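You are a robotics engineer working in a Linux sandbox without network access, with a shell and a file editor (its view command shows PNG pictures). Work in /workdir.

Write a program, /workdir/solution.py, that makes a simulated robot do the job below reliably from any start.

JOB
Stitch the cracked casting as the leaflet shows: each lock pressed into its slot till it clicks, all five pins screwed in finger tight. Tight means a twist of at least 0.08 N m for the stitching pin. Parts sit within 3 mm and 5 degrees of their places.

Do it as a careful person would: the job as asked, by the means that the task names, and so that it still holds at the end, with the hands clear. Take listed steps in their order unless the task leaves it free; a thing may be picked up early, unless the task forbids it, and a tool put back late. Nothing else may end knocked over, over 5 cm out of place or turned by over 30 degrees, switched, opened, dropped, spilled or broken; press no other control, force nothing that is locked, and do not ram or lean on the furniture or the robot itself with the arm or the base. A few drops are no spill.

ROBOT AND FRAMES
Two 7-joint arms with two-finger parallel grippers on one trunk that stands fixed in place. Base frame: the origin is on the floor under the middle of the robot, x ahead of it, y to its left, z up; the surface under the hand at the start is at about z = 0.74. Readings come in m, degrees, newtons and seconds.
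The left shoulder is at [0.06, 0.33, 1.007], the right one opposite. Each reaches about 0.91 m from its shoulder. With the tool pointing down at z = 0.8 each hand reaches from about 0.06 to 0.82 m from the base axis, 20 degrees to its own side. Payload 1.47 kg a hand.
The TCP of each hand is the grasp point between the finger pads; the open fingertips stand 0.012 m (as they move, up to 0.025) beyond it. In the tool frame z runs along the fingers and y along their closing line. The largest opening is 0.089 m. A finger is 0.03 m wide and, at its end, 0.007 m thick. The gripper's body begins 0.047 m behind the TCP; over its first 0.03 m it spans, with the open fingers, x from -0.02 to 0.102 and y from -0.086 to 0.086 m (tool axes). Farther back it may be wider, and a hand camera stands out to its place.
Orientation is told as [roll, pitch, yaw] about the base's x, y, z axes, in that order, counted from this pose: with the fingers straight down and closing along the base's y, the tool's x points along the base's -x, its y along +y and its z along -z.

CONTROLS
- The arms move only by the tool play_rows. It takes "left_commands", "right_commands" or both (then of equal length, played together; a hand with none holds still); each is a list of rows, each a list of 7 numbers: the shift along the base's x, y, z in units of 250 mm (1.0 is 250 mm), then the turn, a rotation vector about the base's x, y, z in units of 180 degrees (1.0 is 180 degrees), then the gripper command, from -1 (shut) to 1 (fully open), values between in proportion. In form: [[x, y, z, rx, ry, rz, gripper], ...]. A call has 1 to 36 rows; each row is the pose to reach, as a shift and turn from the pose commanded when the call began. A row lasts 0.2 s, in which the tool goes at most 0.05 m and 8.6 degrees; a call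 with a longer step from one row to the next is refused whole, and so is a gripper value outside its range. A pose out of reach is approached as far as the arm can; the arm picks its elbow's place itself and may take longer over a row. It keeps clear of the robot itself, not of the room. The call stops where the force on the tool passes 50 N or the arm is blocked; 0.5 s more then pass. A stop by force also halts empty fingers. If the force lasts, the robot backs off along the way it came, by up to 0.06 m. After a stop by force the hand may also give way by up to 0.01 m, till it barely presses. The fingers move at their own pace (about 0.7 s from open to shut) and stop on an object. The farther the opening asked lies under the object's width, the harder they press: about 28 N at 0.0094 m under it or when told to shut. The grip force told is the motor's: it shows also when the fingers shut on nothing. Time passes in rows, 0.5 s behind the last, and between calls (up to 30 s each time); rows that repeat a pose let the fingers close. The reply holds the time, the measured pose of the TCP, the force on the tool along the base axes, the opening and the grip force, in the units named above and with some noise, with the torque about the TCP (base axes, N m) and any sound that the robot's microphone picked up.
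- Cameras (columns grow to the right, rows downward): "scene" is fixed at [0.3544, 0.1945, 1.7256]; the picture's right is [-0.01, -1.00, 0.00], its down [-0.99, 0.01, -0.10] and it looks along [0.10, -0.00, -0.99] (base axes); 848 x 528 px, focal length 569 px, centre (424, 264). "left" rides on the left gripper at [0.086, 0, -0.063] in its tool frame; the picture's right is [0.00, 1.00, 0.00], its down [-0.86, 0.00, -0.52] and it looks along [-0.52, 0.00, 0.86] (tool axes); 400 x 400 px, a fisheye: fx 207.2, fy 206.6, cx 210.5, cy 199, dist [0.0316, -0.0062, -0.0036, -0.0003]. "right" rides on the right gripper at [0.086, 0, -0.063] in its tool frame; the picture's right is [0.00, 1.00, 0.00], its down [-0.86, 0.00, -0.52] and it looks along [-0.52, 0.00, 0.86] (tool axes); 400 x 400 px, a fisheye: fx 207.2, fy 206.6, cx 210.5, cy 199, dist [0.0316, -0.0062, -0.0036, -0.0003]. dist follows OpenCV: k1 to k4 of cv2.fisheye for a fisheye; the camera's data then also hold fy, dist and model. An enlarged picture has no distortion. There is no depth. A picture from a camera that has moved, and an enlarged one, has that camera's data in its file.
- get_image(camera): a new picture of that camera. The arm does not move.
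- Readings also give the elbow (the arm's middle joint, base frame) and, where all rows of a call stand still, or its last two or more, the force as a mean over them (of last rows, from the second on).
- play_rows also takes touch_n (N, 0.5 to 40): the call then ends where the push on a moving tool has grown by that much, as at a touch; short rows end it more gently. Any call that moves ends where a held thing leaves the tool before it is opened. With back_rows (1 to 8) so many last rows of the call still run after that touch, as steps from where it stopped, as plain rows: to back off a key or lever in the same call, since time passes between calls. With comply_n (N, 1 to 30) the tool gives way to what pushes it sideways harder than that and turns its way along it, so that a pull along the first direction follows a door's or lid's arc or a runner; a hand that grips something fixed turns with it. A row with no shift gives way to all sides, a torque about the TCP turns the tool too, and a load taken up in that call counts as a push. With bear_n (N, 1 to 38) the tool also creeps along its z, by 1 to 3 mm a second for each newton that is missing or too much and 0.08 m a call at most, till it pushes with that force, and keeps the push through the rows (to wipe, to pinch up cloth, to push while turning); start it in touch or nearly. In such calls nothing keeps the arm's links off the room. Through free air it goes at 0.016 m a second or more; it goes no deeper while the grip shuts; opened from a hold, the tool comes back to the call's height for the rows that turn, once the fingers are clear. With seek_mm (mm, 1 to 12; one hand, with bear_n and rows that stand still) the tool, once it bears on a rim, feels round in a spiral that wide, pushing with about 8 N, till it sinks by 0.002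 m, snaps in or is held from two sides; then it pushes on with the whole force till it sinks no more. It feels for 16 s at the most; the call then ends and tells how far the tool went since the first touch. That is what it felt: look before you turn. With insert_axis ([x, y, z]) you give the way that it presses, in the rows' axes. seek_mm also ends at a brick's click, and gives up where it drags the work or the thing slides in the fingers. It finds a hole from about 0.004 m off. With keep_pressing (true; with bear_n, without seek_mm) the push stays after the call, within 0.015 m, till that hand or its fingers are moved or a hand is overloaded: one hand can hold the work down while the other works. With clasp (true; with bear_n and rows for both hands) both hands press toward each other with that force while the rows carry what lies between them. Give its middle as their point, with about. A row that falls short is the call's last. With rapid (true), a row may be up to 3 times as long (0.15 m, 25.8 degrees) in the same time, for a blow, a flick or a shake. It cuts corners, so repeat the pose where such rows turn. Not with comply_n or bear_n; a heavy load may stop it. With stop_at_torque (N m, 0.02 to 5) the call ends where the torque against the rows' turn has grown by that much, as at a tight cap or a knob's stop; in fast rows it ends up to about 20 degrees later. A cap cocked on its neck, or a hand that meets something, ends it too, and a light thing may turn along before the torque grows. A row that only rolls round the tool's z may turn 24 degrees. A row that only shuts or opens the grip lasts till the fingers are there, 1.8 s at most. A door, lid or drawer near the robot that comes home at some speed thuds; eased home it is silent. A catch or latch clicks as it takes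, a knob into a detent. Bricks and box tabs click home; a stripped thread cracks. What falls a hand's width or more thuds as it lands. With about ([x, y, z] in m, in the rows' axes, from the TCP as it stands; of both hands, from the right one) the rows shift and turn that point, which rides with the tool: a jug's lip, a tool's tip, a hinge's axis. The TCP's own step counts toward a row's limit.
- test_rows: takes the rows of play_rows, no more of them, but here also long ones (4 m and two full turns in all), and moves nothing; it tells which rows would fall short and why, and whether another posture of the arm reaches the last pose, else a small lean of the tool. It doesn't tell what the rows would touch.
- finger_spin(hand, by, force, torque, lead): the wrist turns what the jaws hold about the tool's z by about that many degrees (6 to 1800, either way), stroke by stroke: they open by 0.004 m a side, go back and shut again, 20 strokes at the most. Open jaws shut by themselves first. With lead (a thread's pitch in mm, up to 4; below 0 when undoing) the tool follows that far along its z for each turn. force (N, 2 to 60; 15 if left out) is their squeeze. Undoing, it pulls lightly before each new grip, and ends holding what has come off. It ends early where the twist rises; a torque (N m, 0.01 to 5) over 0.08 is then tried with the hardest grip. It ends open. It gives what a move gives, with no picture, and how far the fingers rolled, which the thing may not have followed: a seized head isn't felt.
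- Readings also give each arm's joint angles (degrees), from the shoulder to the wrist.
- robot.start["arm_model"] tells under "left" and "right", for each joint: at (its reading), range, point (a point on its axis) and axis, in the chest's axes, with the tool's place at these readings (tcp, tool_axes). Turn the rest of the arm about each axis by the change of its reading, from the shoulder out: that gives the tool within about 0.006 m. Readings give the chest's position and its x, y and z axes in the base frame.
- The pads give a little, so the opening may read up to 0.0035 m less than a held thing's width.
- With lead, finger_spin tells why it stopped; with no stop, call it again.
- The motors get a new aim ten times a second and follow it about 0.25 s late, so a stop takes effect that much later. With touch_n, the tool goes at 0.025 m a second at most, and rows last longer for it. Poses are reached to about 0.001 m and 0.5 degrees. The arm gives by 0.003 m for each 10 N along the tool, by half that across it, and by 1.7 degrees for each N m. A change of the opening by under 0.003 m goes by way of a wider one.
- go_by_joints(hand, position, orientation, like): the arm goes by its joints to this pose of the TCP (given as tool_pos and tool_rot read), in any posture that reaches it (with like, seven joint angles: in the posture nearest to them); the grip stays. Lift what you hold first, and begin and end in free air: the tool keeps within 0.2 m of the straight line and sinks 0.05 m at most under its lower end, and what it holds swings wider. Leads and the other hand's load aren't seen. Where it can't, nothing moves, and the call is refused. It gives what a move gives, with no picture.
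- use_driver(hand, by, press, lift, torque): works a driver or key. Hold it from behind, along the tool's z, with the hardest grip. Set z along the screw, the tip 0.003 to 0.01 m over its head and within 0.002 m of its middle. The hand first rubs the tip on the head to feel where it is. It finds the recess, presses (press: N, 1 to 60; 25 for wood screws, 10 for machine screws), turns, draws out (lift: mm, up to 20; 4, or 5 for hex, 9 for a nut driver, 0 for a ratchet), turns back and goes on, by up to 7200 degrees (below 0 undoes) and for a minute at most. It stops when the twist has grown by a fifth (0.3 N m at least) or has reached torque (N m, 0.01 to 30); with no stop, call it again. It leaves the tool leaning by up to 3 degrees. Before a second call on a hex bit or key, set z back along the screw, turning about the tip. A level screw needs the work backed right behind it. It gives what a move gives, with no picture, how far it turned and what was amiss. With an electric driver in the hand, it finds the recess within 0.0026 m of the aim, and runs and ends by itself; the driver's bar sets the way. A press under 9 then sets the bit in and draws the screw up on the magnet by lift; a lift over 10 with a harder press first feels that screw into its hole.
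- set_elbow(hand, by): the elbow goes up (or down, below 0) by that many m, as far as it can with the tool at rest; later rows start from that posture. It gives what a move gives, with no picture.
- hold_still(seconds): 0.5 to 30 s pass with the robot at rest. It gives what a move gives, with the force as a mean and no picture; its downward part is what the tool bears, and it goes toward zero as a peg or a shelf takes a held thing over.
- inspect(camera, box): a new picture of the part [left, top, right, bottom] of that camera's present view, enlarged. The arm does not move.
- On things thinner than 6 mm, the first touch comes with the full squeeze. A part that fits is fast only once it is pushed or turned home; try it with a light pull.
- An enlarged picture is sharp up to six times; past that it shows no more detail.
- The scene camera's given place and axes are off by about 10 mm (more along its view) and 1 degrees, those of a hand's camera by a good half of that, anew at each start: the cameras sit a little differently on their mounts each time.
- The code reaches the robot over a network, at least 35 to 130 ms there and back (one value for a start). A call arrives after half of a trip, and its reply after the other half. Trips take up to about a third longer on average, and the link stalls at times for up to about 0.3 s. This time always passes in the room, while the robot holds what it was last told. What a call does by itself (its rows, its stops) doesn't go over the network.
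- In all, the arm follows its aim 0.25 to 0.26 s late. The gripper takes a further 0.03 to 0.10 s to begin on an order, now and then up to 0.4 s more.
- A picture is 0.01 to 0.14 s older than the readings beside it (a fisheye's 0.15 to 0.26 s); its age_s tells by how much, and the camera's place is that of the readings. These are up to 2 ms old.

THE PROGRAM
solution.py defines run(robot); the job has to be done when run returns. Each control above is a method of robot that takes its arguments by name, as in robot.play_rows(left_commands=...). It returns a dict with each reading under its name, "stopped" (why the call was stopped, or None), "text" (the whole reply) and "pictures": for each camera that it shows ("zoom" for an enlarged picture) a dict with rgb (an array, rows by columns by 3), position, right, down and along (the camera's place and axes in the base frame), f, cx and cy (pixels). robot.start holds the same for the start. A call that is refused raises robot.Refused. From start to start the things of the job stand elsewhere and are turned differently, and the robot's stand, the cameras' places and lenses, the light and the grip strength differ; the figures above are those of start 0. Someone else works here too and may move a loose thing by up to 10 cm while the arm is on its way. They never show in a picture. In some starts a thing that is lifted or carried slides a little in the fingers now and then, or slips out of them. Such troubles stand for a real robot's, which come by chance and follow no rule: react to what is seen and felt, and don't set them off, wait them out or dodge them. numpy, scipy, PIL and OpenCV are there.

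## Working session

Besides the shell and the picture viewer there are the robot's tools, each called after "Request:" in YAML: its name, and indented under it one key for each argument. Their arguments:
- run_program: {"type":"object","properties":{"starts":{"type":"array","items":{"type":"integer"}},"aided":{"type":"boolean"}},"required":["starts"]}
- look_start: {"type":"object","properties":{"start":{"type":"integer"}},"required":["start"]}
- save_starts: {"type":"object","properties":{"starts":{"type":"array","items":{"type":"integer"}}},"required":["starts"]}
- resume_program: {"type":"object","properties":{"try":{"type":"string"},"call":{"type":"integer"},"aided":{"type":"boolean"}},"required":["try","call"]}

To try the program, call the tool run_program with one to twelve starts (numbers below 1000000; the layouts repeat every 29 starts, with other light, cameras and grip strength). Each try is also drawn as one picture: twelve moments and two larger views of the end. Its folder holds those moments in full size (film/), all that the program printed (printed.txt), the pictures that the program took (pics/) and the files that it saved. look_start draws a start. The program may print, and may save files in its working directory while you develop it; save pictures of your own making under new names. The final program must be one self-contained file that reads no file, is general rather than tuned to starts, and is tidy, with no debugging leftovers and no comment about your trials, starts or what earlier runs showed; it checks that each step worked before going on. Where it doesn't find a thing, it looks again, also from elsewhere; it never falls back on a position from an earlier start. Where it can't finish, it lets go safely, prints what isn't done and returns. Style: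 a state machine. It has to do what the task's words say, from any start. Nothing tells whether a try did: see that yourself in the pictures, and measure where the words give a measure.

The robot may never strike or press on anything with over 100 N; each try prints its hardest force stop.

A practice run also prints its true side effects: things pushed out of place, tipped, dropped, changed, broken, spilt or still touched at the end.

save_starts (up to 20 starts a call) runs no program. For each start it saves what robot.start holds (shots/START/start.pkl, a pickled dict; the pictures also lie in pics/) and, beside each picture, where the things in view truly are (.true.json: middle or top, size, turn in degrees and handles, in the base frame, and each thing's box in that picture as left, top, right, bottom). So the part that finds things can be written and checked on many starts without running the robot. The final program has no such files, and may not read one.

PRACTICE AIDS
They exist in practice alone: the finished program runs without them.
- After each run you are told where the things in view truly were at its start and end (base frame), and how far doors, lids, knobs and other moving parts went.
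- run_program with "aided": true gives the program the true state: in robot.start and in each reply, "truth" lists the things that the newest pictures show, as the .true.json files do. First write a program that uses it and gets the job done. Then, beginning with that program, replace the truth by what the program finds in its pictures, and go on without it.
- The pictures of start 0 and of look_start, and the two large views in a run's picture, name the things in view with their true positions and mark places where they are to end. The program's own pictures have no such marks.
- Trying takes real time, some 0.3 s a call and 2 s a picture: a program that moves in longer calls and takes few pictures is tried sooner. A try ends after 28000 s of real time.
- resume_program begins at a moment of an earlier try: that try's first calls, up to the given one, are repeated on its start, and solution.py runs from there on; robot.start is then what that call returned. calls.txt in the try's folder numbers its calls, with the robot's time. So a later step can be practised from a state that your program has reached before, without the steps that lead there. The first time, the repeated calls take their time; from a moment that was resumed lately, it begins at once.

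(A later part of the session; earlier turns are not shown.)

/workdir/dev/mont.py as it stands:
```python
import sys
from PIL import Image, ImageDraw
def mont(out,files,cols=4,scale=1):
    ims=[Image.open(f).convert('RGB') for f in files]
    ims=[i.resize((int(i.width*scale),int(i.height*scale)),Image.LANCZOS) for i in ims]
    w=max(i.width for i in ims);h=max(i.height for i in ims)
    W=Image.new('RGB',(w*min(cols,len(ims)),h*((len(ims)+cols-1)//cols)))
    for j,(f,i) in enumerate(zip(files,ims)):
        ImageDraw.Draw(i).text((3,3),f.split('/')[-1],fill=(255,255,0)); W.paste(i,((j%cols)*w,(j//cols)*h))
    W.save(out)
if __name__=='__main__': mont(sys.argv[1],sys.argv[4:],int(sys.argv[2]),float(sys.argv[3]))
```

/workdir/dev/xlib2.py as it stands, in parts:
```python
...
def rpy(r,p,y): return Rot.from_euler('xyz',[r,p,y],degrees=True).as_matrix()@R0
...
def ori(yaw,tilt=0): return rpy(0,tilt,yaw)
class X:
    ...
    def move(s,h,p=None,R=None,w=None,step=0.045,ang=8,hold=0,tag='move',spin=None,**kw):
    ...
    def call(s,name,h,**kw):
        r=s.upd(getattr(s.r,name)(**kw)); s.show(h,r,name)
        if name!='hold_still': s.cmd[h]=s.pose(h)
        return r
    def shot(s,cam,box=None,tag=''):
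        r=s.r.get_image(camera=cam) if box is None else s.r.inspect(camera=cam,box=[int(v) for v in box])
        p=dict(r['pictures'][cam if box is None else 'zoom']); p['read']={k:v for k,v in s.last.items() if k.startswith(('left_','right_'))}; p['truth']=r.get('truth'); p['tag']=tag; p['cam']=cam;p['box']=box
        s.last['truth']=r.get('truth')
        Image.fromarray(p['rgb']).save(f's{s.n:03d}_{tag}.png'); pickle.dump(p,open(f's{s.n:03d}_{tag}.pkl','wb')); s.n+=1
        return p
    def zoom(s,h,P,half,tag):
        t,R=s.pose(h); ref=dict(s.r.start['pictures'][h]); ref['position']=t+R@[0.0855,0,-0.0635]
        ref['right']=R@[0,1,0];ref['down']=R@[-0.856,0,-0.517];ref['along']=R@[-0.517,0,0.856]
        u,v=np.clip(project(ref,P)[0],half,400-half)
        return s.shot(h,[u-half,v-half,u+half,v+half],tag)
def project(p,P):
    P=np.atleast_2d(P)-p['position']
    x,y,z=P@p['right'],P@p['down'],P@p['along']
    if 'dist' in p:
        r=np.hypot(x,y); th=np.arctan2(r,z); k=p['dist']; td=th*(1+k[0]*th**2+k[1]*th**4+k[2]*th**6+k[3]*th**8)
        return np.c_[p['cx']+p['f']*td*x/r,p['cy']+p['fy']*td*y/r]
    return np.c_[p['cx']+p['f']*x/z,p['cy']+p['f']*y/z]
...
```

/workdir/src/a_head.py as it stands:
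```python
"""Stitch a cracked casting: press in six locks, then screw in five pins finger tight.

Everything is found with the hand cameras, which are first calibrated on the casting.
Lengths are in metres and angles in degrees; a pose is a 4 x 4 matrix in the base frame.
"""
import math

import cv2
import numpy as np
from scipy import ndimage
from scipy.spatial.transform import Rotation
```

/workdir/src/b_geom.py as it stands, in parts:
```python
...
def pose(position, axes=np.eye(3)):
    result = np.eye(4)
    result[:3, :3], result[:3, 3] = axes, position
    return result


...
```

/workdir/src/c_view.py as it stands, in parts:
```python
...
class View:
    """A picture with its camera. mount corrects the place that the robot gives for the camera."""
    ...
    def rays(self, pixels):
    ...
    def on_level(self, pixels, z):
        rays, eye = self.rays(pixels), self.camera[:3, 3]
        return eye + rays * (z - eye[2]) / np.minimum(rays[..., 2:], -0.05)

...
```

View /workdir/v/m.png

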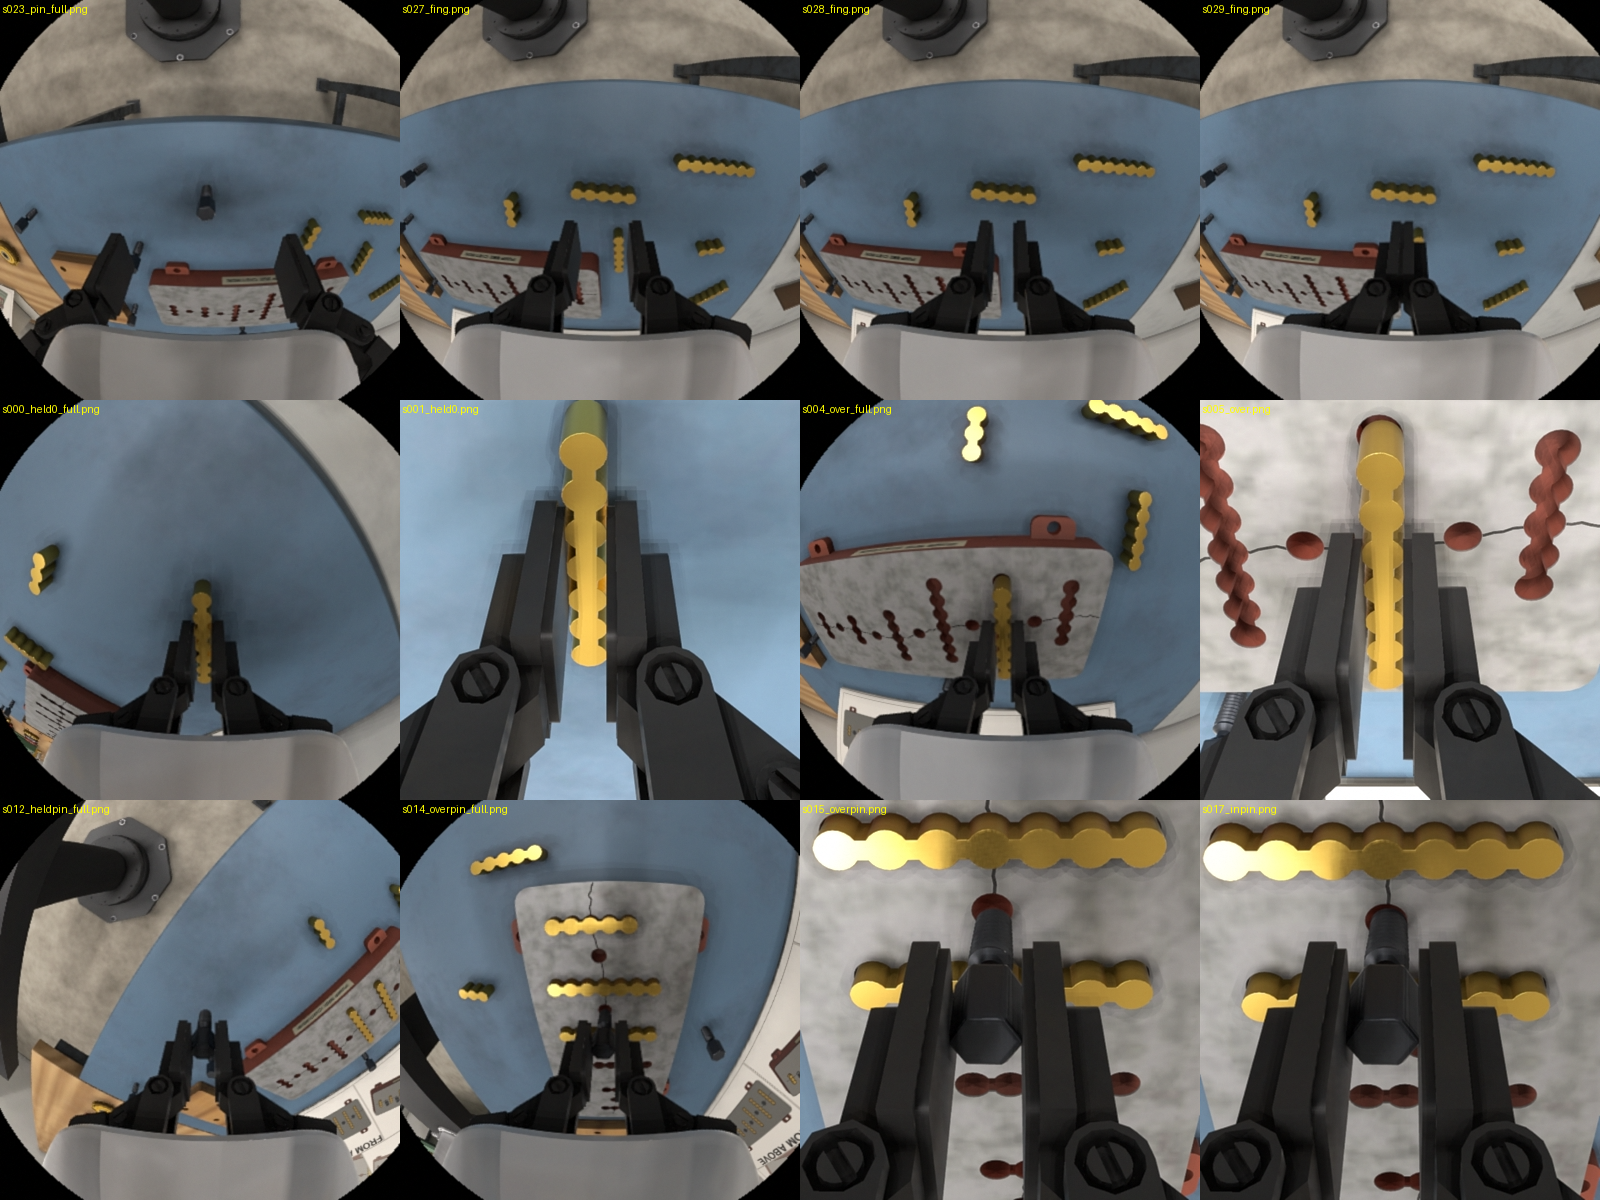

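View /workdir/v/m2.png

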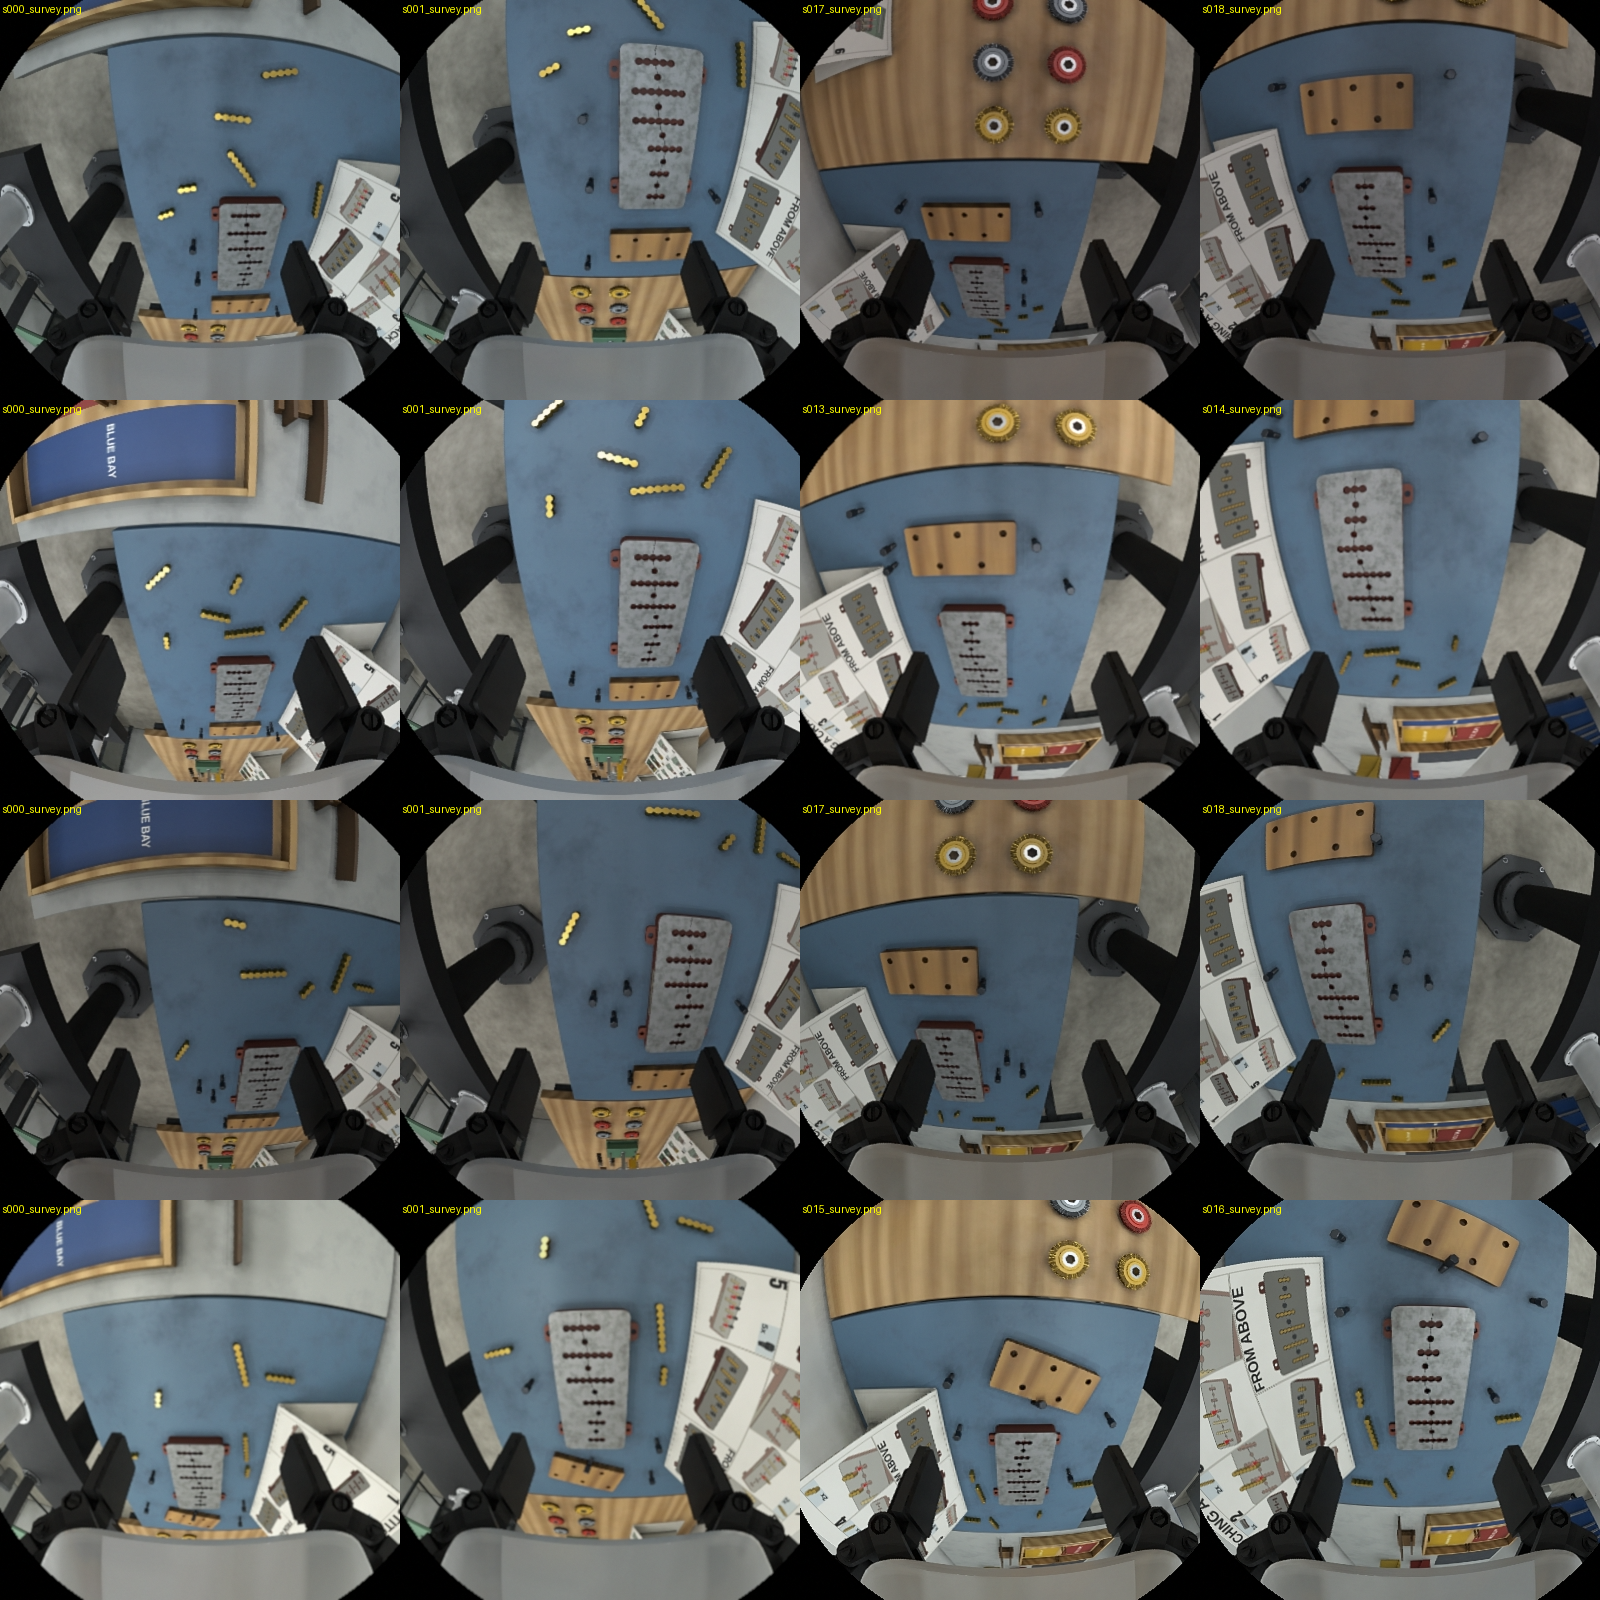

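```bash
cd /workdir; python3 dev/mont.py v/m.png 7 0.57 runs/009_start{1,5,9,27}/s*_pin.png;  python3 dev/mont.py v/m2.png 6 0.66 runs/009_start{1,5,9,27}/s*_lock.png
```

```text
(no output)
```

View /workdir/v/m.png

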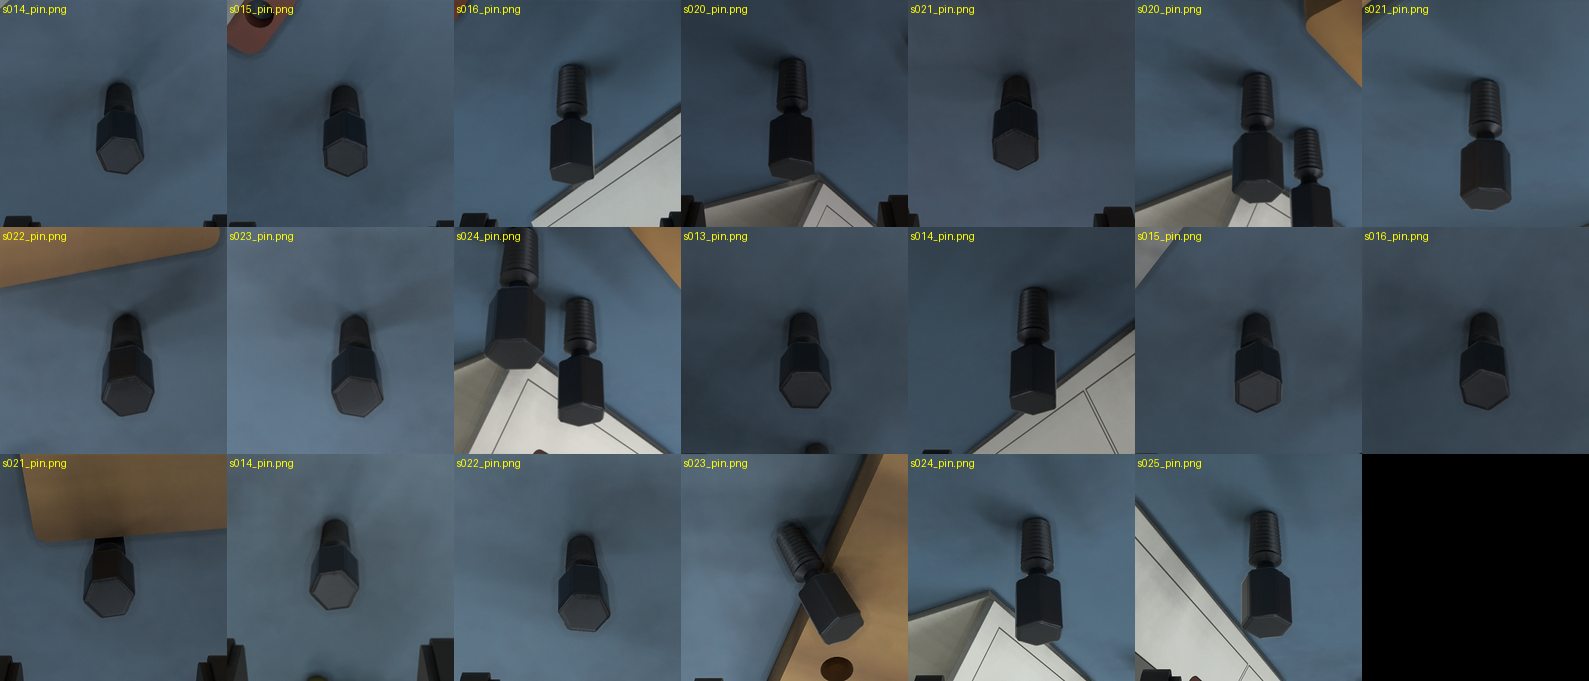

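View /workdir/v/m2.png

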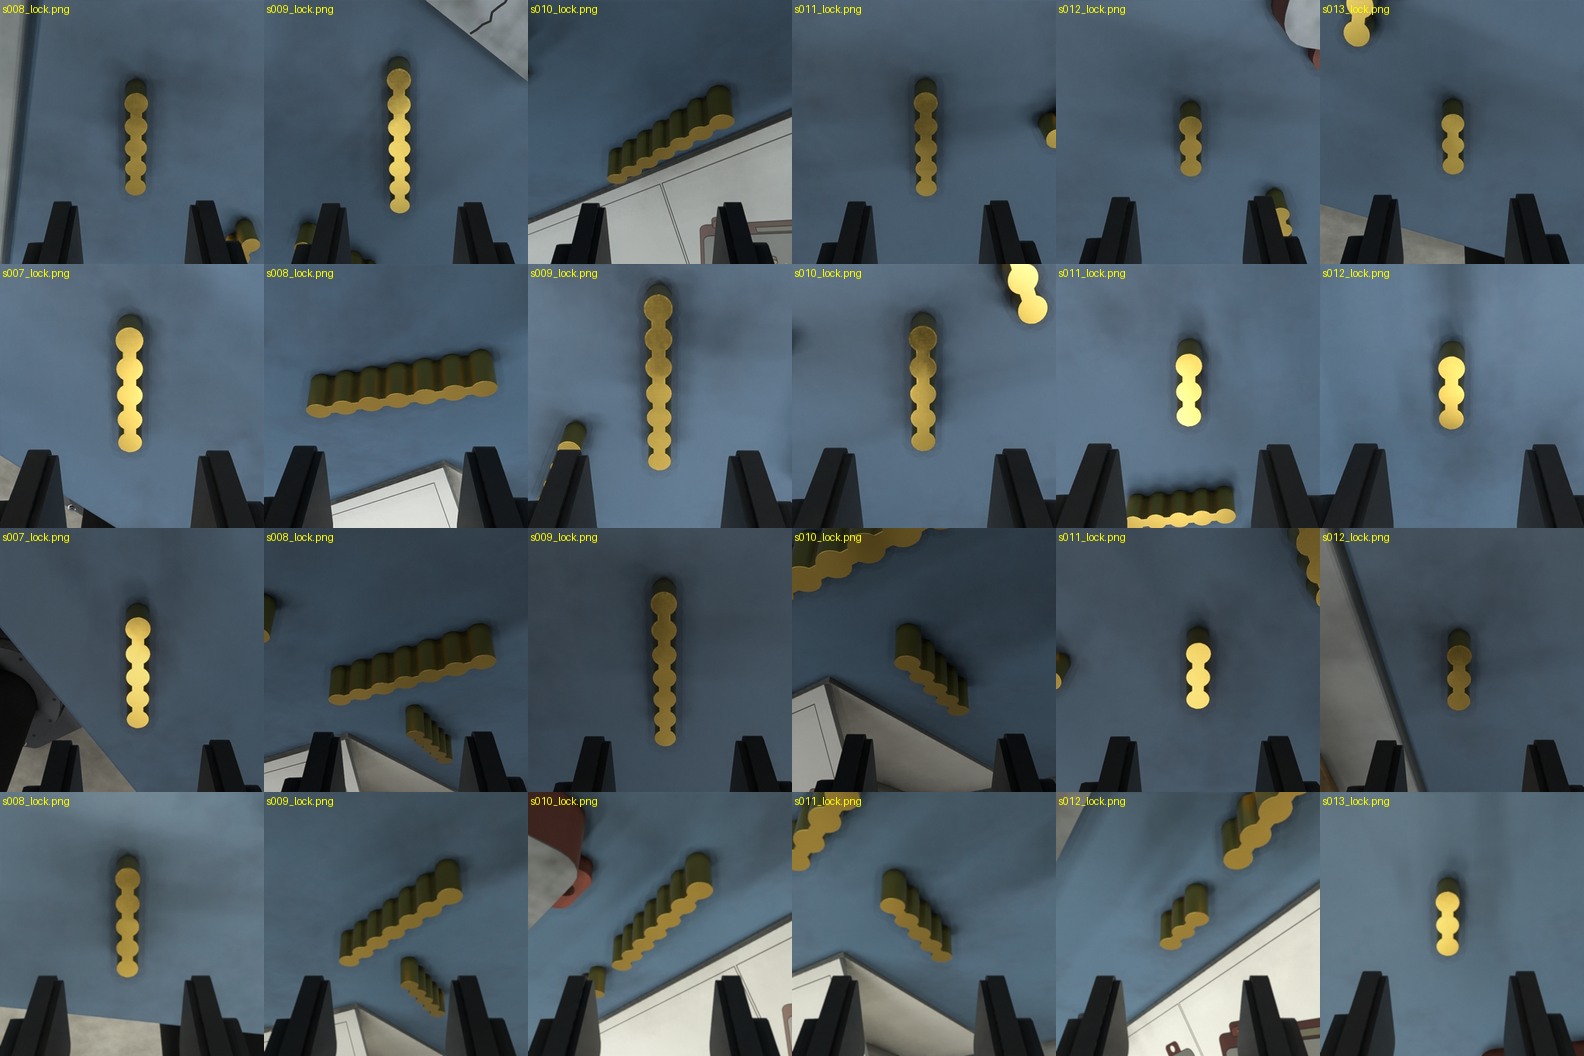

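```bash
cd /workdir/dev; cat > t2.py <<'E'
import json,glob,numpy as np,pickle
for s in range(29):
    T={}
    for f in glob.glob(f'../shots/{s}/pics/*.true.json'):
        for t in json.load(open(f)) if isinstance(json.load(open(f)),list) else json.load(open(f)).get('things',[]):
            T[(t['name'],tuple(np.round(t['centre'],2)))]=t
    c=[t for t in T.values() if 'casting' in t['name']]; l=[t for t in T.values() if 'leaflet' in t['name'] and t['centre'][1]>-0.2]; r=[t for t in T.values() if 'rack' in t['name']]
    f=lambda L:[(t['centre'][0],t['centre'][1],t['yaw']) for t in L]
    pins=[t for t in T.values() if t['name']=='stitching pin']; locks=[t for t in T.values() if 'lock' in t['name'] and 'stitch' in t['name']]
    dl=lambda t:round(float(np.hypot(t['centre'][0]-.06,t['centre'][1]-.33)),2); dr=lambda t:round(float(np.hypot(t['centre'][0]-.06,t['centre'][1]+.33)),2)
    print(s,f(c),f(l),f(r),'pins',[(dl(t),dr(t)) for t in pins if dl(t)>0.69],len(pins),'locks',[dl(t) for t in locks if dl(t)>0.69],len(locks))
E
python3 t2.py; python3 - <<'E'
import json,glob
print(open('/workdir/shots/9/pics/000_scene.true.json').read()[:900])
E
```

```text
0 [(0.582, 0.17, -90.0)] [] [(0.592, -0.065, -90.0), (0.582, 0.17, -90.0)] pins [] 5 locks [] 6
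1 [(0.632, 0.22, -90.0)] [] [(0.642, -0.015, -90.0), (0.632, 0.22, -90.0)] pins [(0.81, 0.76), (0.72, 0.82)] 5 locks [0.7] 6
2 [(0.582, 0.22, -90.0)] [] [(0.513, 0.014, -102.0), (0.582, 0.22, -90.0)] pins [(0.84, 0.76)] 5 locks [0.74] 6
3 [(0.632, 0.07, -90.0)] [] [(0.632, 0.07, -90.0), (0.642, -0.165, -90.0)] pins [(0.92, 0.74), (0.7, 0.82), (0.75, 0.5)] 5 locks [] 6
4 [(0.532, 0.12, -90.0)] [(0.782, 0.137, -90.0)] [(0.542, -0.115, -90.0), (0.532, 0.12, -90.0)] pins [] 5 locks [] 6
5 [] [] [] pins [(0.86, 0.72), (0.95, 0.76), (0.85, 0.73)] 5 locks [] 6
6 [(0.582, 0.12, -90.0)] [] [(0.582, 0.12, -90.0), (0.592, -0.115, -90.0)] pins [(0.72, 0.5), (0.77, 0.56), (0.87, 0.73), (0.75, 0.7)] 5 locks [] 6
7 [(0.532, 0.17, -90.0)] [] [(0.542, -0.065, -90.0), (0.532, 0.17, -90.0)] pins [(0.77, 0.7), (0.76, 0.63)] 5 locks [] 6
8 [(0.582, 0.17, -90.0)] [] [(0.592, -0.065, -90.0), (0.582, 0.17, -90.0)] pins [(0.75, 0.6)] 5 locks [] 6
9 [] [] [(0.691, -0.119, -92.0)] pins [(0.78, 0.86)] 5 locks [0.73, 0.8] 6
10 [(0.582, 0.12, -90.0)] [(0.826, 0.085, -90.0)] [(0.592, -0.115, -90.0), (0.582, 0.12, -90.0)] pins [(0.7, 0.65), (0.86, 0.7)] 5 locks [] 6
11 [(0.632, 0.12, -90.0)] [] [(0.642, -0.115, -90.0), (0.632, 0.12, -90.0)] pins [(0.7, 0.66), (0.7, 0.88)] 5 locks [0.79] 6
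12 [(0.532, 0.12, -90.0)] [] [(0.542, -0.115, -90.0), (0.532, 0.12, -90.0)] pins [(0.8, 0.62)] 5 locks [] 6
13 [(0.532, 0.17, -90.0)] [] [(0.542, -0.065, -90.0), (0.532, 0.17, -90.0)] pins [] 5 locks [] 6
14 [] [] [] pins [(0.92, 0.78), (0.86, 0.63), (0.83, 0.59)] 5 locks [0.71] 6
15 [(0.582, 0.17, -90.0)] [] [(0.592, -0.065, -90.0), (0.582, 0.17, -90.0)] pins [] 5 locks [0.73] 6
16 [(0.582, 0.17, -90.0)] [] [(0.592, -0.065, -90.0), (0.582, 0.17, -90.0)] pins [(0.81, 0.7)] 5 locks [0.73] 6
17 [(0.582, 0.22, -90.0)] [] [(0.592, -0.015, -90.0), (0.582, 0.22, -90.0)] pins [(0.75, 0.66), (0.73, 0.72), (0.76, 0.7)] 5 locks [0.72] 6
18 [(0.582, 0.17, -90.0)] [] [(0.592, -0.065, -90.0), (0.582, 0.17, -90.0)] pins [(0.7, 0.78)] 5 locks [] 6
19 [(0.532, 0.22, -90.0)] [(0.786, 0.22, -90.0)] [(0.542, -0.015, -90.0), (0.532, 0.22, -90.0)] pins [(0.76, 0.71)] 5 locks [0.73] 6
20 [(0.582, 0.12, -90.0)] [] [(0.605, -0.109, -90.0), (0.582, 0.12, -90.0)] pins [(0.89, 0.75)] 5 locks [0.71] 6
21 [(0.632, 0.12, -90.0)] [] [(0.642, -0.115, -90.0), (0.632, 0.12, -90.0)] pins [(0.7, 0.84), (0.87, 0.72), (0.77, 0.73)] 5 locks [] 6
22 [(0.532, 0.12, -90.0)] [] [(0.542, -0.115, -90.0), (0.532, 0.12, -90.0)] pins [] 5 locks [] 6
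23 [(0.532, 0.22, -90.0)] [(0.756, 0.21, -92.0)] [(0.542, -0.015, -90.0), (0.532, 0.22, -90.0)] pins [(0.77, 0.71)] 5 locks [] 6
24 [(0.582, 0.12, -90.0)] [] [(0.592, -0.115, -90.0), (0.582, 0.12, -90.0)] pins [] 5 locks [0.7] 6
25 [(0.582, 0.17, -90.0)] [] [(0.592, -0.065, -90.0), (0.582, 0.17, -90.0)] pins [(0.79, 0.64), (0.74, 0.71)] 5 locks [] 6
26 [] [] [] pins [(0.87, 0.74), (0.72, 0.44), (0.79, 0.75)] 5 locks [0.72, 0.74] 6
27 [(0.532, 0.12, -90.0)] [] [(0.503, -0.11, -110.0), (0.532, 0.12, -90.0)] pins [(0.75, 0.64)] 5 locks [] 6
28 [(0.632, 0.07, -90.0)] [] [(0.642, -0.165, -90.0), (0.632, 0.07, -90.0)] pins [(0.87, 0.66), (0.73, 0.79)] 5 locks [] 6
{"time_s": 0.0, "things": [{"name": "medium stitching lock", "centre": [0.497, 0.227, 0.748], "size": [0.01, 0.054, 0.016], "yaw": 150.0, "tilt": 0, "foot_top_z": [0.74, 0.756], "box": [396, 283, 423, 303]}, {"name": "long stitching lock", "centre": [0.789, 0.406, 0.748], "size": [0.01, 0.076, 0.016], "yaw": 173.0, "tilt": 0, "foot_top_z": [0.74, 0.756], "box": [302, 119, 344, 133]}, {"name": "long stitching lock", "centre": [0.642, 0.402, 0.748], "size": [0.01, 0.076, 0.016], "yaw": 94.0, "tilt": 0, "foot_top_z": [0.74, 0.756], "box": [314, 184, 322, 227]}, {"name": "medium stitching lock", "centre": [0.859, 0.379, 0.748], "size": [0.01, 0.054, 0.016], "yaw": -97.0, "tilt": 0, "foot_top_z": [0.74, 0.756], "box": [336, 75, 347, 106]}, {"name": "short stitching lock", "centre": [0.726, 0.371, 0.748], "size": [0.01, 0.032, 0.016], "yaw": 146.0, "tilt": 0, "foot_top_z": [0.74, 0.756], "box"
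```

```bash
cd /workdir; python3 dev/mont.py v/m.png 2 2 runs/009_start27/s016_survey.png runs/009_start27/s000_survey.png; python3 -c "
import pickle;T=pickle.load(open('runs/009_start27/truth.pk','rb'))
for t in T: print(t['name'],t['centre'],t['size'],t['yaw'],t['tilt'])"
```

```text
medium stitching lock [0.372, 0.19, 0.748] [0.01, 0.054, 0.016] -82.0 0
long stitching lock [0.612, 0.41, 0.748] [0.01, 0.076, 0.016] -163.0 0
long stitching lock [0.638, 0.223, 0.748] [0.01, 0.076, 0.016] -171.0 0
medium stitching lock [0.682, 0.388, 0.748] [0.01, 0.054, 0.016] -97.0 0
short stitching lock [0.651, 0.143, 0.748] [0.01, 0.032, 0.016] -179.0 0
short stitching lock [0.47, 0.347, 0.748] [0.01, 0.032, 0.016] 172.0 0
stitching pin [0.373, -0.033, 0.759] [0.013, 0.015, 0.039] 7.0 0
stitching pin [0.423, 0.13, 0.759] [0.013, 0.015, 0.039] 69.0 0
stitching pin [0.516, -0.068, 0.758] [0.013, 0.015, 0.039] 115.0 31
stitching pin [0.659, -0.114, 0.759] [0.013, 0.015, 0.039] -32.0 0
stitching pin [0.659, -0.006, 0.759] [0.013, 0.015, 0.039] -160.0 0
pin rack [0.503, -0.11, 0.749] [0.08, 0.168, 0.018] -110.0 0
cracked casting [0.532, 0.12, 0.753] [0.26, 0.144, 0.026] -90.0 0
brass wire wheel [0.482, -0.297, 0.747] [0.057, 0.058, 0.014] -39.0 0
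brass wire wheel [0.377, -0.297, 0.747] [0.057, 0.058, 0.014] -56.0 0
steel wire wheel [0.482, -0.391, 0.747] [0.057, 0.058, 0.014] -90.0 0
steel wire wheel [0.377, -0.485, 0.747] [0.057, 0.058, 0.014] -73.0 0
red nylon wheel [0.377, -0.391, 0.747] [0.057, 0.058, 0.014] -22.0 0
red nylon wheel [0.482, -0.485, 0.747] [0.057, 0.058, 0.014] -5.0 0
brush head gearbox [0.45, -0.635, 0.81] [0.16, 0.13, 0.139] -90.0 0
leaflet [0.786, 0.12, 0.873] [0.42, 0.193, 0.265] -90.0 0
long divider [0.597, 0.75, 0.772] [0.372, 0.006, 0.048] -90.0 0
short divider [0.557, 0.75, 0.772] [0.163, 0.006, 0.048] -90.0 0
wooden caddy [0.317, 0.725, 0.762] [0.324, 0.394, 0.044] -90.0 0
```

View /workdir/v/m.png

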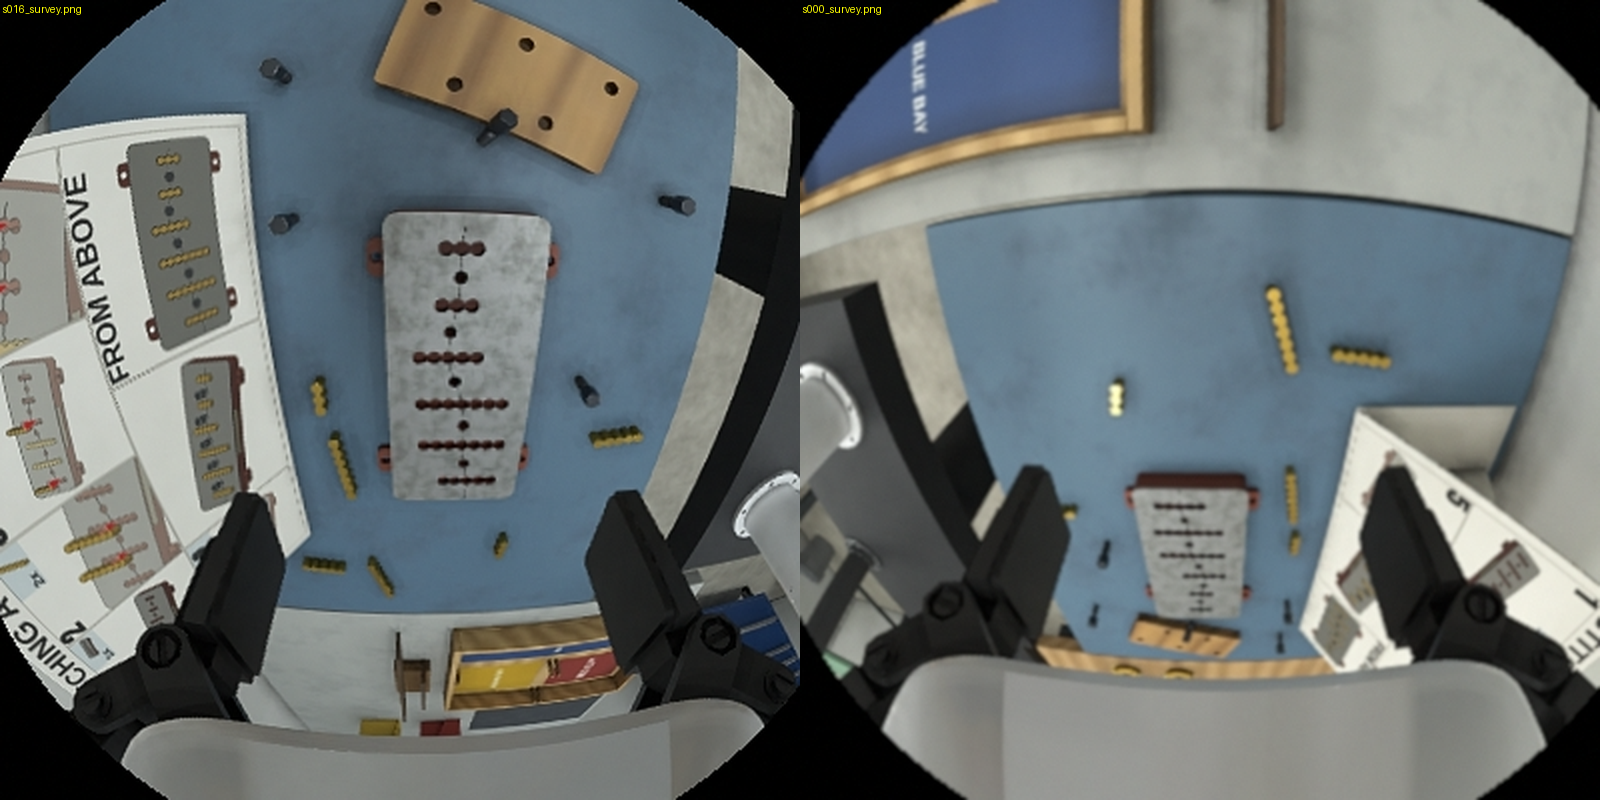

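```bash
cd /workdir/dev; cat > t3.py <<'E'
import pickle
exec(open('../src/a_head.py').read()+'OPENING_MAX=0.089\n'+open('../src/b_geom.py').read()+open('../src/c_view.py').read())
np.set_printoptions(precision=4,suppress=True)
p=pickle.load(open('../runs/009_start27/s000_survey.pkl','rb'))
v=View(p,np.array([.00139,.00415,-.00439,-.04,.17,.04]))
c=v.on_level([[280,205.]],0.745)[0]; print(c, v.on_level([[252,315.]],0.745))
for u in ([330,243.],[380,281.],[305,225]):
    r=v.rays([u])[0]; e=v.camera[:3,3]; q=e+r*(c[1]-e[1])/r[1]; print(q, math.degrees(math.atan2(q[2]-c[2],q[0]-c[0])))
# finger geometry: rays hitting plane x=+0.015 in tool frame
from xlib2 import rpy
for f,pts in (('../runs/009_start27/s000_survey.pkl',[(116,233),(124,236),(135,258),(100,262),(72,300),(60,290),(30,340),(112,325),(60,335),(200,329)]),):
    p=pickle.load(open(f,'rb')); T=pose(p['read']['left_tool_pos'],rpy(*p['read']['left_tool_rot']))
    cam=np.linalg.inv(T)@v.camera
    for u in pts:
        r=np.linalg.inv(T)[:3,:3]@v.rays([u])[0]; print(u,[cam[:3,3]+r*(x-cam[0,3])/r[0] for x in (0.015,0.011,-0.015)])
E
python3 t3.py; ls /workdir/shots/*/pics/*scene.png | head -3
```

```text
[0.6937 0.3302 0.745 ] [[ 0.699  -0.1005  0.745 ]]
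[0.7476 0.3302 0.8543] 63.74754198989279
[0.796  0.3302 0.9407] 62.40421198146964
[0.7211 0.3302 0.8071] 66.16641194043295
(116, 233) [array([ 0.015 , -0.0499,  0.0108]), array([ 0.011 , -0.0528,  0.0153]), array([-0.015 , -0.0716,  0.0449])]
(124, 236) [array([ 0.015 , -0.0443,  0.0086]), array([ 0.011 , -0.0468,  0.0131]), array([-0.015 , -0.0636,  0.0418])]
(135, 258) [array([ 0.015 , -0.0336, -0.0065]), array([ 0.011 , -0.0355, -0.0029]), array([-0.015 , -0.0484,  0.0202])]
(100, 262) [array([ 0.015 , -0.0506, -0.0109]), array([ 0.011 , -0.0535, -0.0075]), array([-0.015 , -0.0726,  0.014 ])]
(72, 300) [array([ 0.015 , -0.0556, -0.0338]), array([ 0.011 , -0.0588, -0.0318]), array([-0.015 , -0.0797, -0.0187])]
(60, 290) [array([ 0.015 , -0.0643, -0.0303]), array([ 0.011 , -0.068 , -0.0281]), array([-0.015 , -0.0922, -0.0136])]
(30, 340) [array([ 0.015 , -0.0675, -0.0574]), array([ 0.011 , -0.0714, -0.0568]), array([-0.015 , -0.0968, -0.0524])]
(112, 325) [array([ 0.015 , -0.034 , -0.0411]), array([ 0.011 , -0.036 , -0.0395]), array([-0.015 , -0.049 , -0.0291])]
(60, 335) [array([ 0.015 , -0.0542, -0.0505]), array([ 0.011 , -0.0573, -0.0494]), array([-0.015 , -0.0777, -0.0424])]
(200, 329) [array([ 0.015 , -0.0021, -0.0394]), array([ 0.011 , -0.0023, -0.0377]), array([-0.015 , -0.0036, -0.0267])]
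/workdir/shots/0/pics/000_scene.png
/workdir/shots/1/pics/000_scene.png
/workdir/shots/10/pics/000_scene.png
```

```bash
cd /workdir; cat > dev/e7.py <<'E'
import time
SH={'left':np.array([0.06,0.33]),'right':np.array([0.06,-0.33])}
def go(x,h,p,yaw,tilt=0,**kw):
    p0,Ra=x.cmd[h]; y0=np.degrees(np.arctan2(-Ra[0,1],Ra[1,1])); j7=x.last[h+'_joint angles'][6]
    az=lambda q:np.degrees(np.arctan2(q[1]-SH[h][1],q[0]-SH[h][0]))
    sg=1 if h=='left' else -1
    d=(yaw-y0+180)%360-180
    d=min([d-360,d,d+360],key=lambda d:abs(j7+sg*(d-(az(p)-az(p0)))))
    if abs(d)>150: x.move(h,(p0+np.array(p))/2,ori(y0+d/2),**kw)
    return x.move(h,p,ori(yaw,tilt),**kw)
def run(robot):
    x=X(robot); x.quiet=True; log=open('log.txt','w')
    P=lambda *a:print(*a,file=log,flush=True)
    go(x,'right',[0.33,-0.5,1.05],90)
    for rows in ([[0,0,0,0,0,0.5,1]],[[0,0,0,0,0,-0.5,1],[0,0,0,0,0,-1,1]],[[0,0,0,0,0,-1.5,1]],[[0.5,0,-0.5,0,0,-0.5,1],[2,0,-1,0,0,-0.5,1]],[[-0.9,-1.5,-0.5,0,0,-0.5,1]]):
        t=time.time(); r=robot.test_rows(left_commands=rows); P(rows,{k:v for k,v in r.items()},time.time()-t)
    c=np.array([0.582,0.17,0.766]); h='left'
    for yaw,tilt,dy in ((-90,0,0.05),(180,0,0.06),(180,0,-0.06),(180,20,0),(90,0,-0.05),(180,-15,0)):
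        R=ori(yaw,tilt); q=c+[0,dy,0]; p=q-R[:,2]*0.10
        r=go(x,h,p,yaw,tilt); P('A',r['t'],r['left_tool_pos'],r['left_tool_rot'],r['left_joint angles'],r['left_elbow'])
        a=x.zoom(h,q,85,'cal0'); P('  pic',a['position'],a['age_s'])
        for k in (1,2):
            r=x.call('hold_still',h,seconds=0.5); P('  B',r['t'],r['left_tool_pos'],r['left_tool_rot'],r['left_joint angles'])
            a=x.zoom(h,q,85,'cal%d'%k); P('  pic',a['position'],a['age_s'])
    x.move(h,[0.5,0.2,1.0],ori(180))
    r=x.call('set_elbow',h,hand=h,by=0.1); P(r['text'])
    x.move(h,[0.55,0.2,1.15],ori(180,60)); r=x.move(h,[0.6,0.2,1.15],ori(180,90)); P(r['text'])
    sc=robot.start['pictures']['scene']
    def views(tag,ws):
        for w in ws:
            x.move(h,w=w,hold=4); t,R=x.pose(h)
            u,v=project(sc,t-R[:,2]*0.07+R[:,0]*0.02)[0]
            x.shot('scene',[max(u-150,0),max(v-150,0),min(u+150,848),min(v+150,528)],tag+'%d'%(w*1000)); x.shot(h,tag='own%d'%(w*1000))
    views('front',(0.089,0.06,0.03,0.012))
    t,R=x.pose(h); r=x.move(h,t,Rot.from_rotvec(R[:,2]*np.pi/2).as_matrix()@R); P(r['text'])
    views('side',(0.012,0.089))
E
cat dev/xlib2.py dev/e7.py > solution.py
```

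```text
(no output)
```

Request:
run_program:
  starts: [0]
  aided: true

```text
start 0: the program ran to its end; ended at 70 s after 66 calls; force stops 0; side effects: none; picture: runs/010_start0/film.png
truly, at the start (base frame, m): medium stitching lock middle [0.514, 0.322, 0.748], turned -88.0 degrees; long stitching lock middle [0.621, 0.454, 0.748], turned 42.0 degrees; long stitching lock middle [0.416, 0.403, 0.748], turned 177.0 degrees; medium stitching lock middle [0.442, 0.308, 0.748], turned 174.0 degrees; short stitching lock middle [0.461, 0.22, 0.748], turned 82.0 degrees; short stitching lock middle [0.513, 0.424, 0.748], turned -175.0 degrees; stitching pin middle [0.626, -0.007, 0.759], turned -161.0 degrees; stitching pin middle [0.44, -0.104, 0.759], turned 104.0 degrees; stitching pin middle [0.481, 0.036, 0.759], turned -62.0 degrees; stitching pin middle [0.677, 0.169, 0.759], turned 10.0 degrees; stitching pin middle [0.411, 0.111, 0.759], turned 9.0 degrees; pin rack middle [0.592, -0.065, 0.749], turned -90.0 degrees; cracked casting middle [0.582, 0.17, 0.753], turned -90.0 degrees; brass wire wheel middle [0.427, -0.247, 0.747], turned -56.0 degrees; brass wire wheel middle [0.532, -0.247, 0.747], turned -39.0 degrees; red nylon wheel middle [0.427, -0.341, 0.747], turned -22.0 degrees
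truly, at the end (base frame, m): medium stitching lock middle [0.514, 0.322, 0.748], turned -88.0 degrees; long stitching lock middle [0.621, 0.454, 0.748], turned 42.0 degrees; long stitching lock middle [0.416, 0.403, 0.748], turned 177.0 degrees; medium stitching lock middle [0.442, 0.308, 0.748], turned 174.0 degrees; short stitching lock middle [0.461, 0.22, 0.748], turned 82.0 degrees; short stitching lock middle [0.513, 0.424, 0.748], turned -175.0 degrees; stitching pin middle [0.626, -0.007, 0.759], turned -161.0 degrees; stitching pin middle [0.44, -0.104, 0.759], turned 104.0 degrees; stitching pin middle [0.481, 0.036, 0.759], turned -62.0 degrees; stitching pin middle [0.677, 0.169, 0.759], turned 10.0 degrees; stitching pin middle [0.411, 0.111, 0.759], turned 9.0 degrees; steel wire wheel middle [0.427, -0.435, 0.747], turned -73.0 degrees; brush head gearbox middle [0.5, -0.585, 0.81], turned -90.0 degrees; red nylon wheel middle [0.427, -0.341, 0.747], turned -22.0 degrees; red nylon wheel middle [0.532, -0.435, 0.747], turned -5.0 degrees; spacer collar middle [0.397, -0.72, 0.747], turned -90.0 degrees
set_elbow 46.4 [0.5003, 0.2003, 1.0034] [-0.1, -0.1, 179.9] F [-0.4, -0.1, -0.9] Mz 0.0 w 0.0888 j7 11.9 ['left hand out of reach, approached as far as the arm can: row 1']
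```

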